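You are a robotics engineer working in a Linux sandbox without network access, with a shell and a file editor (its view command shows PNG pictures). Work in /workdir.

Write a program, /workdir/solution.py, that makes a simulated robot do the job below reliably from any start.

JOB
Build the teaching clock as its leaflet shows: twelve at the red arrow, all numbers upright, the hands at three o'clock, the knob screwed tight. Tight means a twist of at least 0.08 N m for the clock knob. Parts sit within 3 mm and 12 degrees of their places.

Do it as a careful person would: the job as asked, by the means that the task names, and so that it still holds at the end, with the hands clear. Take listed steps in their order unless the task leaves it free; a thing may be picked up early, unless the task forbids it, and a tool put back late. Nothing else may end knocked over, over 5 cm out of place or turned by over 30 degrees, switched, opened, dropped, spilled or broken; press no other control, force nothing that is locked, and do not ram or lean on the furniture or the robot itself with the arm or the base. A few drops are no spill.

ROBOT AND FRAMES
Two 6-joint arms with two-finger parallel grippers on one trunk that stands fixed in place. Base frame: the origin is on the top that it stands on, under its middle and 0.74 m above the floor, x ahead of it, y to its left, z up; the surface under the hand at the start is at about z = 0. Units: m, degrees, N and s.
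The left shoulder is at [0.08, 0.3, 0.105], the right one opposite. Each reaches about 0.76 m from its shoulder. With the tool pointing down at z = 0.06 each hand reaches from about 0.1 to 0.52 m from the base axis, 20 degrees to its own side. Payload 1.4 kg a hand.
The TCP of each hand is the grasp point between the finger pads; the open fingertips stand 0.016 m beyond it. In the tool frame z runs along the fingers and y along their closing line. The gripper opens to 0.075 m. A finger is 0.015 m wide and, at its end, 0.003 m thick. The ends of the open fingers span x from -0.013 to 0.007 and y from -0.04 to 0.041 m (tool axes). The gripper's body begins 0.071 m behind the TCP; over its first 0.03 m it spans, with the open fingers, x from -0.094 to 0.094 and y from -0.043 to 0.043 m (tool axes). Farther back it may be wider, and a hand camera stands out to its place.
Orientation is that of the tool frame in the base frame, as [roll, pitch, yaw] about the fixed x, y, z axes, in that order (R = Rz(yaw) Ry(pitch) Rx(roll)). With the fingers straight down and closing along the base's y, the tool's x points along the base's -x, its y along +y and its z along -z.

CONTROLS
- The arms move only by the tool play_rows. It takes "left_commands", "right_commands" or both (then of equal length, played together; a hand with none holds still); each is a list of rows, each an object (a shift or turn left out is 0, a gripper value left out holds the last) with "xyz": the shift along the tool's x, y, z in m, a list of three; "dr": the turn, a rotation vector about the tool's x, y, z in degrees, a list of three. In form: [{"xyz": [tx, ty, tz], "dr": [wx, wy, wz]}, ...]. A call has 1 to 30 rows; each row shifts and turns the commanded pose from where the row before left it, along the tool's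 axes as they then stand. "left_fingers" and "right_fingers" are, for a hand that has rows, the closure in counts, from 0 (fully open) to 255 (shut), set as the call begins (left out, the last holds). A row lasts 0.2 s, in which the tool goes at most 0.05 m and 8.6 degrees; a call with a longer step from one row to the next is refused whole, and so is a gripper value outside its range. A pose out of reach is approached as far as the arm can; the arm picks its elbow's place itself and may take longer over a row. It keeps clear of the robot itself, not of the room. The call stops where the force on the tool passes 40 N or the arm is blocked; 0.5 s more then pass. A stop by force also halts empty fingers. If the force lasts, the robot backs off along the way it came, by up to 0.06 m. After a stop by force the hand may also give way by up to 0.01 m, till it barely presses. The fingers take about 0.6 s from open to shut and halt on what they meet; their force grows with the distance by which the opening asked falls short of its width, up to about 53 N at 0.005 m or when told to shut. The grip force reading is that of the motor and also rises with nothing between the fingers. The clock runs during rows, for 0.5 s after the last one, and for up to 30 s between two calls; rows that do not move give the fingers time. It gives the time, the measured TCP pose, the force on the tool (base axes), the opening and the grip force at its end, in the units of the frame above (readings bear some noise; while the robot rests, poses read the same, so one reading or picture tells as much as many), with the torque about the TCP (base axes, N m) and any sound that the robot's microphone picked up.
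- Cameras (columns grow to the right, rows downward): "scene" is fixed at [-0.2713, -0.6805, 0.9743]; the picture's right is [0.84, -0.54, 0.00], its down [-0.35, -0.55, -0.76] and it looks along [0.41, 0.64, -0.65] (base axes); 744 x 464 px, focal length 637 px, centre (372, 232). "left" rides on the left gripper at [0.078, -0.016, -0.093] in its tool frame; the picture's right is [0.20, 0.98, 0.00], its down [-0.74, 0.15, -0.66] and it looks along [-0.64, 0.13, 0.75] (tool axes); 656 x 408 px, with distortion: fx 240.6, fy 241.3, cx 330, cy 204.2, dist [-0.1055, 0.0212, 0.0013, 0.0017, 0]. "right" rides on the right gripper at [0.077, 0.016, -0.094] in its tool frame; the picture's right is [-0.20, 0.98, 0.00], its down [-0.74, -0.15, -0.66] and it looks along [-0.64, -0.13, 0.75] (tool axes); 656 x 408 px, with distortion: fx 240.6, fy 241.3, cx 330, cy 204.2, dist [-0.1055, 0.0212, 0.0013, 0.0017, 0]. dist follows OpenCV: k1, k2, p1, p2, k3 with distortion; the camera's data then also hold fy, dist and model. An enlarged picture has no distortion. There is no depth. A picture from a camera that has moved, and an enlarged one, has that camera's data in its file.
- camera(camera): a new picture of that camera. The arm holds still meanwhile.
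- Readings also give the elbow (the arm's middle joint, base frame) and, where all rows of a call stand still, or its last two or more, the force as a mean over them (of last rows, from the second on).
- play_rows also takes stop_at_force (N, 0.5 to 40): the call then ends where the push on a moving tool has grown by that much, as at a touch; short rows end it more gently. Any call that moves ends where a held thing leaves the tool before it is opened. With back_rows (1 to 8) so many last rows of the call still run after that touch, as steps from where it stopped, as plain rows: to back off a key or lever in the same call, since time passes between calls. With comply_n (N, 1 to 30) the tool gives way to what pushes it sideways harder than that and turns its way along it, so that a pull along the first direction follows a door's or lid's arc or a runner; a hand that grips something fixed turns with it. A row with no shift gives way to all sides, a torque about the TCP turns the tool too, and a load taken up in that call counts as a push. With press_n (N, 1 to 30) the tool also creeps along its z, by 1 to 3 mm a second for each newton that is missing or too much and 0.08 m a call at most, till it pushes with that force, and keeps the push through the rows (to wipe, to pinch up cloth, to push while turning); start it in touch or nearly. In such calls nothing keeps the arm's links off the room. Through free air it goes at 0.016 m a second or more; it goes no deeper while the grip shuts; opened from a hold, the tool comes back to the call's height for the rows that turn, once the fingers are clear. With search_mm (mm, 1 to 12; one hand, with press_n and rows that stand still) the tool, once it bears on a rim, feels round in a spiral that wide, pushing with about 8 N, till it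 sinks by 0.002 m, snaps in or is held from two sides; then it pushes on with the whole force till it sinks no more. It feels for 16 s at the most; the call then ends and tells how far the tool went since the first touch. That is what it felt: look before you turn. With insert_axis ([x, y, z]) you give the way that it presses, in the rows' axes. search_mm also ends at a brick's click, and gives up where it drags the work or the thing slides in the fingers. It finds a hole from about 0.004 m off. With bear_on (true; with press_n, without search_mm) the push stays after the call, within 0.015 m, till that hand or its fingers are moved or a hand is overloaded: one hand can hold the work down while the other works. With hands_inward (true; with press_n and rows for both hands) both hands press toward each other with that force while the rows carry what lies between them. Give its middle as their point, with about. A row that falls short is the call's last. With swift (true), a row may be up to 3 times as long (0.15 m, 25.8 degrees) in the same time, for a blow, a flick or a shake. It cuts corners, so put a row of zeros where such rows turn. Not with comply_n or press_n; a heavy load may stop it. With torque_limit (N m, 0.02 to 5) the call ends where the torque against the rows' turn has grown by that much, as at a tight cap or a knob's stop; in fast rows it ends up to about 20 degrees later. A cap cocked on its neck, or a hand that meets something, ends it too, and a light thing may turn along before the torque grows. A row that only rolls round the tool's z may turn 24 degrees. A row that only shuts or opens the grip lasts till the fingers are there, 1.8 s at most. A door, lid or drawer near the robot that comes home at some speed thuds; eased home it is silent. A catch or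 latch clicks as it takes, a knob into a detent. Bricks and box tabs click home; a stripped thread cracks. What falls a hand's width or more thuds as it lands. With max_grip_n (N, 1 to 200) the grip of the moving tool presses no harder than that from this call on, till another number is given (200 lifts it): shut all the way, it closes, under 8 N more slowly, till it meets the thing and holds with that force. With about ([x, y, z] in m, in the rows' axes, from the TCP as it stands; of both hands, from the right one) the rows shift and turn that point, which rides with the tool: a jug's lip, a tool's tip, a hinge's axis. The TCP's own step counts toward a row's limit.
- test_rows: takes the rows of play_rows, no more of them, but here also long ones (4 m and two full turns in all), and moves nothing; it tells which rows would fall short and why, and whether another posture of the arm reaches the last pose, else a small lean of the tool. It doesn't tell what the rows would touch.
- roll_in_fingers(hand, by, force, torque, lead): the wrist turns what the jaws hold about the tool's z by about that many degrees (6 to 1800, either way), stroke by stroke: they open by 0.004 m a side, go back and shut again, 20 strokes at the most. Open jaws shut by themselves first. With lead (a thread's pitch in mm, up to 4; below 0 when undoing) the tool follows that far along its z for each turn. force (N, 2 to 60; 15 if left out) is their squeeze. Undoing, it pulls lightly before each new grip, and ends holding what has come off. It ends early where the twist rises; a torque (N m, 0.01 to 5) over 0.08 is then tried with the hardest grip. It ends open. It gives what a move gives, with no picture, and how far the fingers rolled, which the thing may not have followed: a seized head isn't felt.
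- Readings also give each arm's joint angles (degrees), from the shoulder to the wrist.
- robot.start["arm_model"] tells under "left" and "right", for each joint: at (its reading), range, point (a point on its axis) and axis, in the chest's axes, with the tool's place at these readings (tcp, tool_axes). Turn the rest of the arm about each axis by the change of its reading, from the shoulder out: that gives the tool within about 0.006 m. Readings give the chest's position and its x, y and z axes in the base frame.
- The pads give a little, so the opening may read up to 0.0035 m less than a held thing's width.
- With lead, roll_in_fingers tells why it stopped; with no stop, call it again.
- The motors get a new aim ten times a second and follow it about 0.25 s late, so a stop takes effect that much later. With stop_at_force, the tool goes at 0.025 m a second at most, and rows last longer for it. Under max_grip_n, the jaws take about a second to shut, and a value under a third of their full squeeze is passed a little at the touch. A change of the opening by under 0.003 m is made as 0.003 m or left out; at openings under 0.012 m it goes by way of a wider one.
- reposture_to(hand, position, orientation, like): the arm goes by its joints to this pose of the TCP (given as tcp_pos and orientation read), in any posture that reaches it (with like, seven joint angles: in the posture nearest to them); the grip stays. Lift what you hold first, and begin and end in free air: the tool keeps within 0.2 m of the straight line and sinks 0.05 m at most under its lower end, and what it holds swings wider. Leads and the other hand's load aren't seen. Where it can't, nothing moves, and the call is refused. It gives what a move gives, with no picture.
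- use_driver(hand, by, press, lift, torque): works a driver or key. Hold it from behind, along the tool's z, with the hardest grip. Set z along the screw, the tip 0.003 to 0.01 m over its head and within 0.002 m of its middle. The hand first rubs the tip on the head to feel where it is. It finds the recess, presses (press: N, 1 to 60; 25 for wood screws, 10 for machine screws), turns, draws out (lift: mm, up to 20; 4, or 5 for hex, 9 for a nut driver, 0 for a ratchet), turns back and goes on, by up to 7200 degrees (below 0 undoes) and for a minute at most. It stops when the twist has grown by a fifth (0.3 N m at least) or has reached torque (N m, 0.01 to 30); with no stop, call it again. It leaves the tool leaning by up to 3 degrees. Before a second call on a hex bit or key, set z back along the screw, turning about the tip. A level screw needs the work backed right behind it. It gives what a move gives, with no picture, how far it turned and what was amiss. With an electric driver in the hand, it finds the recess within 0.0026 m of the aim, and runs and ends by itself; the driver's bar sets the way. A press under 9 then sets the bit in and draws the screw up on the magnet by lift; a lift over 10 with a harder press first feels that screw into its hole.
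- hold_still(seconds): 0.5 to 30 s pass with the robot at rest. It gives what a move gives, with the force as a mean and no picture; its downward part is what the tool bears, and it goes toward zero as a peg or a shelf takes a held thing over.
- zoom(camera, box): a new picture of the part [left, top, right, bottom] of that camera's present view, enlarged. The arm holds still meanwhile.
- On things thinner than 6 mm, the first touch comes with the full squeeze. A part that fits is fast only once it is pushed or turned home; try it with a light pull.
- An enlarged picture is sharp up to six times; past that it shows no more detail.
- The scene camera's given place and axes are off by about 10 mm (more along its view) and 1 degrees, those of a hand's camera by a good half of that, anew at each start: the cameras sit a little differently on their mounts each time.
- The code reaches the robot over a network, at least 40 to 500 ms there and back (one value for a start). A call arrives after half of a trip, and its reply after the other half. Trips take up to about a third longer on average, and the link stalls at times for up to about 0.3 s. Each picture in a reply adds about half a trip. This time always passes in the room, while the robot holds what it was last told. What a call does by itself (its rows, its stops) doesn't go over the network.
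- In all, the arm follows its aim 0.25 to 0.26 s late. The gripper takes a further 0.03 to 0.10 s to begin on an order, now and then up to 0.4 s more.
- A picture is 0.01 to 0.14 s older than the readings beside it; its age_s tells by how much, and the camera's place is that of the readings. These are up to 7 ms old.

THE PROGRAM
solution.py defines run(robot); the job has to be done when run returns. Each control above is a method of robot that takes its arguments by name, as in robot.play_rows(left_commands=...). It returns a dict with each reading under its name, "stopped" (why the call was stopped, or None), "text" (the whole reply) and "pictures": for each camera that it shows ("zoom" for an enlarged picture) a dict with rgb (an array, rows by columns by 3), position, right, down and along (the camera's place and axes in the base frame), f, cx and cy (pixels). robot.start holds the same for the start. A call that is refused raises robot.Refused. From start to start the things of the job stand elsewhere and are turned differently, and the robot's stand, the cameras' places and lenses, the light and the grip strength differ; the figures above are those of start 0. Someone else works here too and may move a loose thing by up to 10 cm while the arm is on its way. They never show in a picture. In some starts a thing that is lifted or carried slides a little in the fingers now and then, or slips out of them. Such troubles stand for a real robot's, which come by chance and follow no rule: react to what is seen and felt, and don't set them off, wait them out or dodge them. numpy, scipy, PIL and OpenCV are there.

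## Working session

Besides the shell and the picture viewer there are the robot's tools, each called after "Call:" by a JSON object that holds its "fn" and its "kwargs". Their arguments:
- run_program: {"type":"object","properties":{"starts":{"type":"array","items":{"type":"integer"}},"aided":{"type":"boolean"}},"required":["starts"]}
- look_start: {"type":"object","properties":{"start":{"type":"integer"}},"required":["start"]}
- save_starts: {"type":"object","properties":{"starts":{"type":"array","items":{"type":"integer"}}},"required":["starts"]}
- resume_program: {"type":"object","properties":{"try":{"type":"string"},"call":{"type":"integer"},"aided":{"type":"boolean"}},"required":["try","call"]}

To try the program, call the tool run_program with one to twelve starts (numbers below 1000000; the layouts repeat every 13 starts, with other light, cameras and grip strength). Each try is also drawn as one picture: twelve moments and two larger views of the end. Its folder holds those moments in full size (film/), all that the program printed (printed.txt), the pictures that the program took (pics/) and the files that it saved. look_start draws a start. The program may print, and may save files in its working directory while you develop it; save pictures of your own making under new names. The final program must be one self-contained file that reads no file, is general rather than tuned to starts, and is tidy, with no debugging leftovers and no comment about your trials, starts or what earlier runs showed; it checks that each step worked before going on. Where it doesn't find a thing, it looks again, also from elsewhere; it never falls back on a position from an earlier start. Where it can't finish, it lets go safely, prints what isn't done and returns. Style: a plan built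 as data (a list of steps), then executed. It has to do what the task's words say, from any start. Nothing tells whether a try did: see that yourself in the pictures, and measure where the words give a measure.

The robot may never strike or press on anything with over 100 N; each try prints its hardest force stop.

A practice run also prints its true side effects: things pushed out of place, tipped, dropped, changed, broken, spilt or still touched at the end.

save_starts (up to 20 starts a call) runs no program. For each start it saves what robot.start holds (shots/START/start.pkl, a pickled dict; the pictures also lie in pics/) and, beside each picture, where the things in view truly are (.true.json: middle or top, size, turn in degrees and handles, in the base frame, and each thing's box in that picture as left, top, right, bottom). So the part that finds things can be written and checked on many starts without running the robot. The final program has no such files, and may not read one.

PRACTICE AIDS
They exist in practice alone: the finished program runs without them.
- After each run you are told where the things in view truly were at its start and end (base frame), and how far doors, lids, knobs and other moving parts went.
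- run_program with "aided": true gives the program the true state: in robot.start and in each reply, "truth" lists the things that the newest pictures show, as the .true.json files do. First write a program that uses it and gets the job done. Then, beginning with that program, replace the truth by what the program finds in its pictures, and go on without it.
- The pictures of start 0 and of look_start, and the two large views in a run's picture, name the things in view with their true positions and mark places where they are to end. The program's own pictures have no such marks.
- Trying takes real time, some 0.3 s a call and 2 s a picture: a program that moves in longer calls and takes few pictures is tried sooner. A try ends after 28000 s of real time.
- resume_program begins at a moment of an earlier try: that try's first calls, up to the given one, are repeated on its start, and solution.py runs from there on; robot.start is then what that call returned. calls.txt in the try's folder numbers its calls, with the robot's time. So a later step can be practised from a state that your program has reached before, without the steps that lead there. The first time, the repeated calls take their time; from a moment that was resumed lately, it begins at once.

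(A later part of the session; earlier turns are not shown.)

```bash
cd /workdir; ls; wc -l src/*.py; cat dev/build.py; cat dev/rec.py; cat dev/dragtest.py; nproc
```

```text
dev
pics
runs
shots
solution.py
src
src_old
start0
tmp
   155 src/10_geometry.py
    61 src/15_body.py
    62 src/20_kit.py
    62 src/21_numerals.py
   281 src/30_vision.py
    82 src/32_fingers.py
   132 src/34_parts.py
   107 src/40_calibration.py
   144 src/50_room.py
   253 src/55_finding.py
   243 src/60_hand.py
   107 src/65_planner.py
   110 src/70_grips.py
   190 src/80_job.py
   240 src/82_survey.py
   444 src/85_skills.py
    57 src/90_plan.py
  2730 total
import glob,sys
s=''.join(open(f).read() for f in sorted(glob.glob('/workdir/src/*.py')))
for f in sys.argv[1:]: s+='\n\n'+open(f).read()
compile(s,'solution.py','exec'); open('/workdir/solution.py','w').write(s); print(len(s.splitlines()),'lines')
# ---- development recorder (not part of the final program)
import pickle, time, traceback, functools
np.set_printoptions(suppress=True, linewidth=220, precision=1)
NAMES={f'number {w} block':BLOCKS[i] for i,w in enumerate('one two three four five six seven eight nine ten eleven twelve'.split())}
NAMES.update({'hour hand':HOUR_HAND,'minute hand':MINUTE_HAND,'clock knob':KNOB,'clock board':'board'})
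MM=np.array([1000,1000,1000,1/RAD,1/RAD,1/RAD])
class Recorder:
    def __init__(s,robot):
        s.robot=robot; s.start=robot.start; s.Refused=robot.Refused; s.log=[]; s.truth={}; s.note(robot.start); s.n=0; s.text=[]; s.cases=[]; s.zooms=0
    def note(s,r):
        for t in r.get('truth') or []: s.truth[NAMES.get(t['name'],t['name'])]=t
    def true_pose(s,k):
        t=s.truth[k]; T=flat(*t['centre'][:2],t['yaw']*RAD)
        return T if k=='board' else T@flat(*-k.middle[:2])
    def __getattr__(s,name):
        f=getattr(s.robot,name)
        def call(**k):
            r=f(**k); s.note(r); s.n+=1; s.zooms+=name=='zoom'
            d=dict(r); d['pictures']={c:{a:(cv2.imencode('.jpg',b,[1,98,cv2.IMWRITE_JPEG_SAMPLING_FACTOR,cv2.IMWRITE_JPEG_SAMPLING_FACTOR_444])[1] if 0 else b.shape) if a=='rgb' else b for a,b in p.items()} for c,p in (r.get('pictures') or {}).items()}
            s.log.append((name,k,d))
            if r.get('stopped'): say('STOPPED',r['stopped'])
            elif name!='zoom' and len(r.get('text',''))>0:
                extra=[l for l in r['text'].split('\n') if l.strip() and not l.startswith(('left_','right_','clock','chest','truth')) and 'joints allow' not in l and 'every row' not in l]
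                if extra: say('TEXT',' / '.join(extra)[:300])
            return r
        return call
    def save(s):
        pickle.dump((s.start,s.log),open('log.pkl','wb')); pickle.dump(s.cases,open('cases.pkl','wb')); open('trace.txt','w').write('\n'.join(s.text)+'\n')
REC=None
def say(*a):
    l=f'[{REC.n}] '+' '.join(str(round(float(x),2)) if isinstance(x,(float,np.floating)) else str(x) for x in a); REC.text.append(l)
    if type(REC.robot).__name__=='Dry': print(l)
def spy(cls,name,show):
    f=getattr(cls,name)
    @functools.wraps(f)
    def g(*a,**k):
        r=f(*a,**k)
        try: m=show(r,*a,**k)
        except Exception as e: m=('spy failed',repr(e))
        if m is not None: say(name,*m)
        return r
    setattr(cls,name,g)
def terr(s,T):
    t=REC.truth.get(s)
    if not t: return 'no truth'
    return 'err',(apply(T,s.middle)-t['centre'])*1000,'yaw',round(wrap(yaw_of(T)-t['yaw']*RAD)/RAD),'tilt',round(tilt_of(T)/RAD),t.get('tilt')
spy(Surveyor,'see_board',lambda r,w,v,*a:(v.camera.name,None) if not r else (v.camera.name,'sup',r.support,r.count,'surprise',w.calibration.surprise,'board',w.calibration.errors('board')*[1000,1000,1/RAD]))
spy(Surveyor,'see_load',lambda r,w,v,h,*a,**k:(None,) if not r else ('sup',r.support,'held',step_of(h.load[1]@frame(turn(1,np.pi)))*MM,'open',h.opening*1000))
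spy(Surveyor,'see_part',lambda r,w,v,s,*a:None if r else (s.name,'LOST'))
spy(Surveyor,'note',lambda r,w,s,T:(s.name,*terr(s,T)))
spy(Surveyor,'identify',lambda r,w,v,*a,**k:(v.camera.name,'missing',[s.name for s in SHAPES if s not in w.loose and s not in w.seated],'strangers',[(c,np.round(p[:2]*100).tolist()) for c,p in w.strangers]) if k.get('enlarge',True) else None)
spy(Surveyor,'learn_fingers',lambda r,w,h:(h.name,r,step_of(h.mount@h.grip)*MM) if not h.calibrated else None)
spy(Surveyor,'see_seated',lambda r,w,v,s,b:(s.name,None if r is None else step_of(r)*MM))
spy(Workshop,'look',lambda r,w,c:(c.name,))
spy(Builder,'sight_seat',lambda r,w,h,*a:(None,) if r is None else (step_of(inv(h.load[0].seat)@r)*MM,'F',h.force))
spy(Builder,'plan_strokes',lambda r,w:(r[0].name,180-tilt_of(r[1])/RAD,r[2]/RAD,r[3]/RAD))
spy(Builder,'orbit',lambda r,w,h,s,a,*x,**k:(a/RAD,k,h.reply[h.name+'_wrist_torque']))
spy(Hand,'glide',lambda r,h,P,*a,**k:(h.name,'miss',(h.pose[:3,3]-P[-1][:3,3])*1000,rotvec(h.pose[:3,:3]@P[-1][:3,:3].T)/RAD,'F',h.force))
spy(Hand,'follow',lambda r,h,c,*a,**k:(h.name,len(c),'q',np.round(h.q/RAD),'miss',(h.pose[:3,3]-h.real(c[-1])[:3,3])*1000))

def keep(kind,v,**k):
    REC.cases.append(dict(kind=kind,n=REC.n,zoom=v.zoom,pose=v.pose,hidden=cv2.imencode('.png',v.hidden)[1],balance=v.camera.balance,camera=v.camera.name,**k))
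def before(cls,name,do):
    f=getattr(cls,name)
    def g(*a,**k):
        do(*a,**k); return f(*a,**k)
    setattr(cls,name,g)
spy(Camera,'snap',lambda r,*a:setattr(r,'zoom',REC.zooms-1))
before(Surveyor,'see_load',lambda w,v,h,sunk=0,fresh=False:keep('load',v,fresh=fresh,shape=h.load[0].name,tool=h.grip,held=h.load[1],sunk=sunk))
before(Surveyor,'see_part',lambda w,v,s:keep('part',v,shape=s.name,T=w.loose[s]))
before(Surveyor,'see_board',lambda w,v,*a:keep('board',v,T=w.board,seated=[s.name for s in w.seated]))
before(Surveyor,'see_seated',lambda w,v,s,b:keep('seated',v,shape=s.name,board=b and b.pose,seated=[s.name for s in w.seated]))
before(Room,'take',lambda w,v:keep('look',v))
before(Handler,'pick',lambda w,h,s,g:say('PICK',s.name,h.name,'width',g.width*1000,'cost',g.cost))
before(Handler,'put_down',lambda w,h:say('PUT DOWN',h.load[0].name))
spy(Handler,'push',lambda r,w,s:(s.name,r,REC.truth.get(s,{}).get('centre'),REC.truth.get(s,{}).get('tilt')))
_recognise=recognise
def recognise(view,blob,shapes,level=0.0):
    r=_recognise(view,blob,shapes,level)
    keep('recognise',view,colour=blob.colour,middle=blob.middle,level=level,result=r and (r[0],r[1].name,r[2].pose),truth={getattr(k,'name',k):t for k,t in REC.truth.items()})
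    say('recognise',blob.colour,blob.middle[:2]*100,r and (r[1].name,round(float(r[0]),2),round(float(r[2].support),2)))
    return r
_Trouble=Trouble
class Trouble(_Trouble):
    def __init__(s,t): super().__init__(t); say('TROUBLE',t); REC.troubles.append(f'{REC.n}:{t[:60]}')
_attempt=attempt
def attempt(b,step):
    global BUILDER; BUILDER=b
    if not(step.action.__name__=='seat' and step.arguments[0] in b.seated): say('STEP',step.title,'clock',max(h.reply['clock'] for h in b.hands),'cpu',time.process_time())
    if STOP_AT and STOP_AT in step.title: raise StopIteration
    return _attempt(b,step)
STOP_AT=None
_run=run
def run(robot):
    global REC
    REC=Recorder(robot); REC.troubles=[]
    try: _run(REC)
    except StopIteration: finish(BUILDER)
    except Exception:
        say(traceback.format_exc()); print(REC.text[-1][-900:])
    r=BUILDER.room; pickle.dump(dict(height=r.height,indoors=r.indoors,cleared=r.cleared,table=r.table),open('room.pkl','wb'))
    REC.save(); print(REC.n,'calls',REC.zooms,'pics',round(time.process_time()),'cpu;',REC.troubles)
def finish(b):
    bad=[(s.name,)+terr(s,T) for s,T in b.loose.items() if s in REC.truth and (norm(apply(T,s.middle)-REC.truth[s]['centre'])>0.012 or (s is not KNOB and abs(wrap(yaw_of(T)-REC.truth[s]['yaw']*RAD))>0.2))]
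    print('missing',[s.name for s in SHAPES if s not in b.loose],'bad',bad,'strangers',[(c,np.round(p[:2]*100).tolist()) for c,p in b.strangers])
_mp=make_plan
def drag_hard(b):
    for shape in SHAPES:
        for i in range(5):
            b.search([shape],3)
            if shape not in b.loose: break
            T=levelled(b.loose[shape]); g=grips_of(shape,T)
            take=min(b.grip_costs(h,shape,T,g,GRIP_PLAY).min() for h in b.hands) if g else np.inf
            if take<3.2 or not is_upright(T): break
            say('HARD',shape.name,take,T[:3,3]*100)
            try:
                if not b.push(shape): say('NO DRAG'); break
            except Trouble: b.recover()
def make_plan(b): return _mp(b)[:5]+[Step('drag hard',drag_hard,tries=1)]
2
```

```bash
cd /workdir; cat src/85_skills.py
```

```text
# ---------------------------------------------------------------------------
# Handling the parts
# ---------------------------------------------------------------------------

HARDEST_GRIP = 200
RELAY_COST, AWKWARD = 2.2, 8.0
PUSH_LENGTH = 0.045


class Handler(Surveyor):
    def grip_costs(self, hand, shape, T, grips, play):
        """How awkward each grip is on the part at T, with the fingers that much wider than the part."""
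        poses = T[..., None, :, :] @ np.array([grip.pose for grip in grips])
        widths = np.round([grip.width for grip in grips], 3)
        cost = np.zeros(poses.shape[:-2]) + [grip.cost for grip in grips]
        for width in set(widths):
            space = self.space(hand, width + play, [shape], carrying=False)
            cost[..., widths == width] += posture_cost(space, poses[..., widths == width, :, :], self.shunned)
        return cost

    def seat_costs(self, hand, shape, grips):
        cost = self.grip_costs(hand, shape, self.board @ shape.seat, grips, RELEASE_PLAY)
        return np.resize(cost.reshape(-1, len(LEANS)).min(0), len(cost)) if shape is KNOB else cost

    def fetch(self, shape):
        """Takes the part in a grip with which it can be seated, and gives the hand."""
        relayed = inspected = False
        for _ in range(12):
            self.search([shape], 7)
            if shape not in self.loose:
                raise Trouble(f"the {shape.name} is not found")
            T = levelled(self.loose[shape])
            grips = grips_of(shape, T)
            choices = [(hand, grip) for hand in self.hands for grip in grips]
            take = seat = np.full(max(len(choices), 1), np.inf)
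            if grips:
                take = np.concatenate([self.grip_costs(hand, shape, T, grips, GRIP_PLAY) for hand in self.hands])
            if grips and is_upright(T):
                seat = np.concatenate([self.seat_costs(hand, shape, grips) for hand in self.hands])
            if take.min() + len(self.shunned) > AWKWARD:
                if not inspected:
                    inspected = True
                    self.inspect(shape)
                    continue
                if self.push(shape):
                    continue
            if np.isinf(take.min()):
                raise Trouble(f"the {shape.name} is out of reach")
            if (take + seat).min() < take.min() + seat.min() + (20 if relayed else RELAY_COST):
                hand, grip = choices[(take + seat).argmin()]
                if self.pick(hand, shape, grip):
                    return hand
            else:
                tilts = np.array([best_leans(inv(grip.pose))[1][0] for _, grip in choices])
                hand, grip = choices[(take + 12 * tilts).argmin()]
                if self.pick(hand, shape, grip):
                    self.put_down(hand)
                    relayed = True
        raise Trouble(f"the {shape.name} can't be taken")

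    def inspect(self, shape):
        """Looks at a part and at what is round it from near by."""
        points = cube(apply(self.loose[shape], shape.middle), shape.radius + 0.04)
        hand = self.watch(points, 0.2)
        self.look(hand)
        self.see_part(self.snap(hand, points), shape)

    def sight_part(self, hand, shape, margin):
        """Looks at a loose part from over it; tells whether it lies about as was thought."""
        before = self.loose[shape]
        view = self.snap(hand, cube(apply(before, shape.middle), shape.radius + margin))
        if not self.see_part(view, shape):
            return False
        if margin > 0.02:
            self.identify(view, [colour for colour in BLOCK_COLOURS[:6] if colour != shape.colour], enlarge=False)
        if shape is KNOB:
            self.loose[shape] = flat(*self.loose[shape][:2, 3], yaw_of(before), self.loose[shape][2, 3])
        change = step_of(inv(before) @ self.loose[shape])
        return norm(change[:2]) < 0.025 and norm(change[3:]) < 20 * RAD

    def pick(self, hand, shape, grip):
        """Takes the part up; tells whether it was there to be taken in that way."""
        def goal():
            return levelled(self.loose[shape]) @ grip.pose

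        top = apply(self.loose[shape], shape.corners)[:, 2].max()
        hover = shifted(goal(), dz=max(HOVER, top + 0.02 - goal()[2, 3] + FINGER_END))
        self.go(hand, hand.solve(hover), min(grip.width + 0.03, FULL_OPENING), hand.solve(goal()))
        if not self.sight_part(hand, shape, 0.035):
            return False
        if not np.isfinite(self.grip_costs(hand, shape, levelled(self.loose[shape]), [grip], GRIP_PLAY)[0]):
            return False
        self.shunned.append((hand.name, hand.solve(goal())))
        hand.reach(shifted(goal(), dz=top + 0.008 - goal()[2, 3] + FINGER_END), 0.003, opening=grip.width + GRIP_PLAY)
        if not self.sight_part(hand, shape, 0.01):
            hand.rise(0.015)
            return False
        hand.reach(goal(), 0.002, pace=0.2)
        hand.wait(4, opening=0.0, max_grip_n=HARDEST_GRIP)
        if abs(hand.opening - grip.width + 0.001) > 0.004:
            raise Trouble(f"the fingers missed the {shape.name}")
        self.shunned.pop()
        lifted = shifted(goal(), dz=HOVER)
        held = inv(hand.pose) @ self.loose.pop(shape)
        hand.load = shape, shifted(held, dy=-apply(held, shape.middle * (shape in BLOCKS))[1])
        self.see_load(self.snap(hand, cube(apply(hand.pose @ held, shape.middle), shape.radius + 0.008)), hand, fresh=True)
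        hand.reach(lifted, 0.005)
        return True

    def elbow_room(self, shape, points):
        """How far the part would be from everything else, with its middle at these points of the table."""
        spheres = lift(lift(points, 0.0), shape.radius)
        sides = [solid[1:][np.arange(FACES + 1) % FACES] for solid in self.solids([shape])]
        return np.min([solid_gaps(spheres, sides), self.room.gaps(spheres), gaps(spheres, FEET_BALLS)], 0)

    def free_spots(self, shape):
        """Places on the table, well within its edges, where there is room for the part and the fingers."""
        points = MAP[::3, ::3][(self.room.inland & (norm(MAP - self.board[:2, 3]) < 0.38))[::3, ::3]]
        return points[self.elbow_room(shape, points) > 0.025]

    def retake_costs(self, shape, poses):
        """How awkward it would be to take the part from these poses in one of the best grips for seating it."""
        grips = grips_of(shape)
        cost = np.full(len(poses), 30.0)
        for hand in self.hands:
            seat = self.seat_costs(hand, shape, grips)
            for k in np.argsort(seat)[:3]:
                space = self.space(hand, grips[k].width + GRIP_PLAY, carrying=False)
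                cost = np.minimum(cost, seat[k] + posture_cost(space, poses @ grips[k].pose))
        return cost

    def put_down(self, hand):
        """Sets the held part on the table, as upright as can be, where it is easy to take again."""
        shape, held = hand.load
        self.see_load(self.snap(hand, cube(apply(hand.pose @ held, shape.middle), shape.radius + 0.02)), hand)
        held = hand.load[1]
        spots = self.free_spots(shape)
        places = np.array([flat(*spot, yaw) for spot in spots for yaw in np.arange(12) * 30 * RAD]).reshape(-1, 4, 4)
        for lean in best_leans(held)[0]:
            rest = tool_pose(np.zeros(3), 0.0, lean) @ held
            rest = shifted(rest, *-apply(rest, shape.middle)[:2], -apply(rest, shape.corners)[:, 2].min())
            space = self.space(hand, hand.opening + GRIP_PLAY, carrying=False)
            cost = posture_cost(space, places @ rest @ inv(held), self.shunned) + 2 * norm(places[:, :2, 3] - hand.pose[:2, 3])
            best = np.argsort(cost)[:min(np.isfinite(cost).sum(), 400)]
            if len(best):
                break
        else:
            raise Trouble(f"there is no place to put the {shape.name} down")
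        cost = cost[best] + (self.retake_costs(shape, places[best] @ levelled(rest)) if is_upright(rest) else 0)
        place = places[best[cost.argmin()]] @ rest
        goal = shifted(place @ inv(held), dz=0.001)
        self.go(hand, hand.solve(shifted(goal, dz=HOVER)), onward=hand.solve(goal))
        hand.glide([goal], 0.15, stop_at_force=18)
        self.let_go(hand)
        if is_upright(place):
            self.note(shape, flat(*place[:2, 3], yaw_of(place)))
        else:
            self.lose(shape, place[:3, 3])

    def let_go(self, hand):
        hand.wait(3, opening=hand.opening + RELEASE_PLAY)
        hand.load = None
        hand.rise(HOVER)

    def slides(self, shape):
        """Directions in which the part can slide over free table to where it can be gripped, with their costs."""
        T = levelled(self.loose[shape])
        directions, lengths = lift(heading(np.arange(24) * 15 * RAD), 0.0), np.arange(31) * 0.01
        shifts = lengths[:, None, None] * directions
        places = (apply(T, shape.middle) + shifts)[..., :2]
        room = self.elbow_room(shape, places)
        good = (np.minimum.accumulate(room) > np.minimum(room[0], 0.005) - 0.003) & self.room.inland[cell_of(places)]
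        good &= ((np.arange(len(lengths)) % 4 == 0) & (lengths > 0))[:, None]
        grips = grips_of(shape, T)
        grips = grips[::5 if len(grips) > 100 else 1]
        cost = np.full(good.shape, np.inf)
        if good.any() and grips:
            take = [self.grip_costs(hand, shape, frame(p=shifts[good]) @ T, grips, GRIP_PLAY) for hand in self.hands]
            cost[good] = np.min(take, (0, 2)) + 25 * norm(shifts[good])
        return [(direction, least) for direction, least in zip(directions, cost.min(0)) if np.isfinite(least)]

    def behind(self, shape, direction, aside):
        """Where the fingers' end goes down to push the part in that direction, so far along its length."""
        T = self.loose[shape]
        pieces = [apply(T, piece) for piece in shape.pieces]
        line = apply(T, shape.middle + (0, aside, 0)) - np.arange(0.08, 0, -0.001)[:, None] * direction
        line[:, 2] = max(np.vstack(pieces)[:, 2].max() - 0.012, T[2, 3] * is_upright(T) + 0.003)
        return line[np.argmax(solid_gaps(lift(line, 0.01), [standing_solid(piece) for piece in pieces]) < 0)]

    def pushes(self, shape):
        """Ways to push the part toward a better place: cost, hand, its pose, the direction, and where to."""
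        middle = apply(self.loose[shape], shape.middle)
        slides = self.slides(shape)
        for hand in self.hands:
            space = self.space(hand, 0.0, [shape])
            attitudes = pushing_poses(self.random, -SIDES[hand.name] * hand.turret_toward(middle), 6000)
            for direction, slide_cost in slides:
                for aside in (0.0, 0.5 * shape.radius)[:1 + (shape in POINTERS)]:
                    poses = frame(p=self.behind(shape, direction, aside)) @ attitudes
                    poses = poses[usable(hand.solve(flat(0, 0, 0, HOVER) @ poses))][:120]
                    ends = np.array([poses, frame(p=PUSH_LENGTH * direction) @ poses])
                    cost = posture_cost(space, ends, self.shunned).sum(0) + 3 * (1 + poses[:, 2, 2]) + 150 * aside
                    if np.isfinite(cost).any():
                        yield slide_cost + cost.min(), hand, poses[cost.argmin()], direction, aside

    def push(self, shape):
        """Pushes the part a little way over the table with the shut fingers; tells whether it could be tried."""
        options = list(self.pushes(shape))
        if not options:
            return False
        _, hand, pose, direction, aside = min(options, key=lambda option: option[0])
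        planned = self.behind(shape, direction, aside)
        hand.wait(3, opening=0.0)
        self.go(hand, hand.solve(shifted(pose, dz=HOVER)), onward=hand.solve(pose))
        self.shunned.append((hand.name, hand.solve(pose)))
        for height, margin in ((0.02, 0.035), (0.0, 0.02)):
            self.sight_part(hand, shape, margin)
            moved = self.behind(shape, direction, aside) - planned if shape in self.loose else np.ones(3)
            if norm(moved) > 0.025:
                return True
            hand.glide([shifted(pose, *moved + (0, 0, height))], 0.08)
        hand.glide([shifted(pose, *moved + PUSH_LENGTH * direction)], 0.1)
        hand.rise(HOVER)
        self.loose[shape] = shifted(self.loose[shape], *(PUSH_LENGTH - 0.007) * direction)
        self.shunned.clear()
        self.sight_part(hand, shape, 0.05)
        return True

    def recover(self):
        """Leaves both hands empty and up off the table."""
        for hand in self.hands:
            if hand.load:
                hand.wait(2)
                if hand.opening < 0.006:
                    self.lose(hand.load[0], hand.pose[:3, 3])
                    hand.load = None
            if hand.pose[2, 3] < FINGER_END + POST_TOP:
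                if hand.load:
                    hand.rise(HOVER)
                else:
                    self.let_go(hand)
            if hand.load:
                self.put_down(hand)


# ---------------------------------------------------------------------------
# Building the clock
# ---------------------------------------------------------------------------

THREAD_PITCH, THREAD_LENGTH = 0.001, 0.003
KNOB_OPENING, LONGEST_STROKE = 0.036, 160 * RAD


class Builder(Handler):
    def sight_seat(self, hand, sunk=0.0):
        """Looks at the held part and the board; gives the part's pose in the board's frame."""
        for _ in range(2):
            shape, held = hand.load
            view = self.snap(hand, cube((hand.pose @ held)[:3, 3], 0.065))
            if not self.see_load(view, hand, sunk) and (hand.opening < 0.006 or not sunk):
                raise Trouble(f"the {shape.name} is not seen in the fingers")
            fit = self.see_board(view) or self.see_board(self.look(hand))
            if fit:
                return inv(fit.pose) @ hand.grip @ hand.load[1]
        return None

    def carried_to(self, hand, now, aim):
        """The tool's pose that takes the held part from now to aim, both in the board's frame."""
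        return self.board @ aim @ inv(now) @ inv(self.board) @ hand.pose

    def turned_seat(self, hand):
        """The held part's seat in the board's frame, the knob's turned to suit the arm."""
        shape, held = hand.load
        seats = np.array([shape.seat])
        if shape is KNOB:
            seats = np.array([shape.seat @ flat(0, 0, yaw, THREAD_LENGTH) for yaw in np.arange(24) * 15 * RAD])
        poses = self.board @ seats @ inv(held)
        cost = posture_cost(self.space(hand, hand.opening + 0.002, carrying=False), flat(0, 0, 0, 0.002) @ poses)
        if np.isinf(cost.min()):
            raise Trouble(f"the {shape.name} can't be seated as it is held")
        return seats[(cost + abs(np.nan_to_num(hand.solve(poses)[:, 5]))).argmin()]

    def align(self, hand, mouth):
        """Brings the held part to just over the mouth of its seat, by eye; gives the seat and the tool's pose."""
        now = None
        for _ in range(8):
            seat = self.turned_seat(hand)
            aim = shifted(seat, dz=mouth + 0.005 - seat[2, 3])
            miss = step_of(inv(aim) @ (inv(self.board) @ hand.pose @ hand.load[1] if now is None else now))
            if norm(miss[:2]) > 0.012 or norm(miss[3:]) > 35 * RAD:
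                over = self.board @ shifted(seat, dz=max(mouth + 0.015, POST_TOP + 0.009) - seat[2, 3])
                self.go(hand, hand.solve(over @ inv(hand.load[1])), onward=hand.solve(self.board @ aim @ inv(hand.load[1])))
            elif now is not None:
                if norm(miss[:2]) < 0.0025 and abs(miss[2]) < 0.003 and norm(miss[3:]) < 2 * RAD:
                    return seat, self.carried_to(hand, now, aim)
                hand.reach(self.carried_to(hand, now, aim), 0.003, pace=0.2)
            now = self.sight_seat(hand)
            if now is None:
                self.find_board()
        raise Trouble(f"the {hand.load[0].name} does not come over its place")

    def insert(self, hand):
        """Lowers the held part into its seat, feeling round for the way in if it meets a rim."""
        shape = hand.load[0]
        mouth = BOARD_TOP if shape in BLOCKS else POST_TOP

        def has_sunk():
            self.calibration.loosen_board(0.002, RAD)
            now = self.sight_seat(hand, mouth - seat[2, 3] + 0.001 if shape in BLOCKS else 1e-4)
            if now is None:
                raise Trouble("the board is not seen")
            miss = step_of(inv(seat) @ now)
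            if shape in BLOCKS:
                return norm(miss[:2]) < 0.003 and miss[2] < 0.003 and norm(miss[3:]) < 7 * RAD
            return norm(miss[:2]) < 0.006 and miss[2] < 0.003

        for attempt in range(3):
            seat, goal = self.align(hand, mouth)
            hand.glide([shifted(goal, dz=-0.002), shifted(goal, dz=seat[2, 3] - mouth - 0.0065)], 0.06, stop_at_force=18)
            for _ in range(2 if attempt or shape not in BLOCKS else 0):
                if has_sunk():
                    return
                hand.press(8, search_mm=5)
            if has_sunk():
                return
            hand.reach(goal, 0.003, pace=0.15)
        raise Trouble(f"the {shape.name} does not go into its place")

    def seat(self, shape):
        if shape in self.seated:
            return
        hand = self.fetch(shape)
        self.insert(hand)
        self.let_go(hand)
        self.seated.append(shape)
        self.check([shape], hand)

    def check(self, shapes=None, hand=None):
        """Makes sure that the parts sit in their places; those that don't count as loose again."""
        found = self.sight_seated(list(self.seated) if shapes is None else shapes, hand)
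        astray = [shape for shape, offset in found.items() if not is_home(shape, offset)]
        for shape in astray:
            self.lose(shape, (self.board @ shape.seat)[:3, 3])
        if astray:
            raise Trouble("out of place: " + ", ".join(shape.name for shape in astray))
        return found

    def orbit(self, hand, start, angle, pace, drop=0.0, **options):
        """Turns the tool, from start in the board's frame, about the post; tells why it stopped, if it did."""
        shares = np.linspace(0, 1, int(abs(angle) / (3 * RAD)) + 2)
        q = hand.solve(np.array([self.board @ flat(0, 0, share * angle, -share * drop) @ start for share in shares]))
        if not (joint_margin(q) > 0).all():
            raise Trouble(f"the {hand.name} arm has no room to turn")
        return hand.play(rows_through(np.concatenate([[hand.aim], forward(hand.name, q)]), pace), **options)

    def plan_strokes(self):
        """The hand, its grip on the knob, and the first and last yaw of the longest clockwise stroke."""
        yaws = -np.arange(144) * 5 * RAD
        options = []
        for hand in self.hands:
            space = self.space(hand, KNOB_OPENING, [KNOB])
            for lean in LEANS:
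                poses = np.array([self.board @ KNOB.seat @ flat(0, 0, yaw) @ knob_grip(lean) for yaw in yaws[:72]])
                q, cost = hand.solve(poses), np.tile(posture_cost(space, poses, self.shunned), 2)
                smooth = np.tile(abs(q - np.roll(q, 1, 0)).max(1) < 0.4, 2) & (cost < 3.5)
                for first in np.flatnonzero(cost[:72] < 3.5):
                    count = np.argmin(np.append(smooth[first + 1:][:round(LONGEST_STROKE / (5 * RAD))], False))
                    merit = count - 4 * cost[first:first + count + 1].mean() - abs(lean) / (2 * RAD) - hand.parked
                    options += [(merit, hand, knob_grip(lean), yaws[first], yaws[first + count])] * int(count >= 6)
        if not options:
            raise Trouble("no hand can turn the knob")
        return max(options, key=lambda option: option[0])[1:]

    def tighten(self):
        """Screws the knob down, stroke by stroke, until it resists three times running and is at its seat."""
        def pose(yaw):
            return KNOB.seat @ flat(0, 0, yaw, THREAD_LENGTH / 2) @ grip

        self.seat(KNOB)
        hand, grip, first, last = self.plan_strokes()
        start = self.board @ pose(first)
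        self.go(hand, hand.solve(shifted(start, dz=0.025)), KNOB_OPENING + 0.01, hand.solve(start))
        yaw, total, stalls, firm = first, 0.0, 0, False
        while total < 4 * np.pi * THREAD_LENGTH / THREAD_PITCH and stalls < 3:
            self.calibration.loosen_board(0.001, RAD)
            self.sight_board(hand, cube(apply(self.board, (0, 0, 0.04)), 0.06))
            hand.reach(self.board @ pose(yaw), 0.002, pace=0.2, opening=KNOB_OPENING)
            hand.wait(6, opening=0.0, max_grip_n=20 if firm else 15)
            if hand.opening < KNOB.radius:
                raise Trouble("the knob is not between the fingers")
            stroke = max(last - yaw, -45 * RAD) if firm else last - yaw
            firm = bool(self.orbit(hand, pose(yaw), stroke, 0.25 if firm else 0.7, -stroke / (2 * np.pi) * THREAD_PITCH,
                                   torque_limit=0.15 if firm else 0.1))
            turned = -stroke - wrap(yaw_of(inv(self.board) @ hand.pose @ inv(grip)) - yaw - stroke)
            yaw, total = yaw - turned, total + abs(turned)
            stalls = stalls + 1 if firm and turned < 15 * RAD else 0
            hand.wait(3, opening=KNOB_OPENING)
            if stalls < 3 and yaw - last < min(40 * RAD, first - last - 5 * RAD):
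                self.orbit(hand, pose(yaw), first - yaw, 1.0)
                yaw = first
        hand.rise(HOVER)
        if self.check([KNOB], hand)[KNOB][2, 3] > THREAD_LENGTH / 2:
            raise Trouble("the knob does not come down")

    def turn_pointer(self, shape, angle):
        """Takes the blade loosely between the fingers and turns it about the post by that angle."""
        point = np.array([0, 0.7 * shape.length])
        lowest = 0.003 if shape is HOUR_HAND else 0.001
        grips = [Grip(grip_at(point, yaw, lean, lowest), 0.015, (lean / (22 * RAD)) ** 2)
                 for yaw in (np.pi / 2, -np.pi / 2) for lean in LEANS]
        now = shape.seat @ flat(0, 0, -angle)
        cost = [sum(self.grip_costs(hand, shape, self.board @ T, grips, play) for T in (now, shape.seat) for play in (0, 0.014))
                for hand in self.hands]
        side, k = np.unravel_index(np.argmin(cost), np.shape(cost))
        if np.isinf(cost[side][k]):
            raise Trouble(f"no hand can turn the {shape.name}")
        hand, start = self.hands[side], now @ grips[k].pose
        self.go(hand, hand.solve(shifted(self.board @ start, dz=HOVER)), 0.029, hand.solve(self.board @ start))
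        self.sight_board(hand, cube(apply(self.board, (0, 0, 0.04)), 0.07))
        hand.reach(self.board @ start, 0.002, pace=0.2)
        hand.wait(3, opening=0.015)
        self.orbit(hand, start, angle, 0.1)
        hand.wait(3, opening=0.029)
        hand.rise(HOVER)
        self.calibration.loosen_board(0.002, 3 * RAD)

    def set_pointers(self):
        """Turns the hands to three o'clock where the knob has dragged them along."""
        for _ in range(4):
            found = self.sight_seated(POINTERS)
            if not all(is_home(shape, found[shape]) for shape in POINTERS):
                raise Trouble("the clock's hands are not seen on the post")
            shape = max(POINTERS, key=lambda pointer: abs(yaw_of(found[pointer])))
            if abs(yaw_of(found[shape])) < 6 * RAD:
                return
            self.turn_pointer(shape, -yaw_of(found[shape]))
            self.tighten()
        raise Trouble("the clock's hands do not stay at three o'clock")

    def withdraw(self):
        for hand in self.hands:
            self.park(hand)
```

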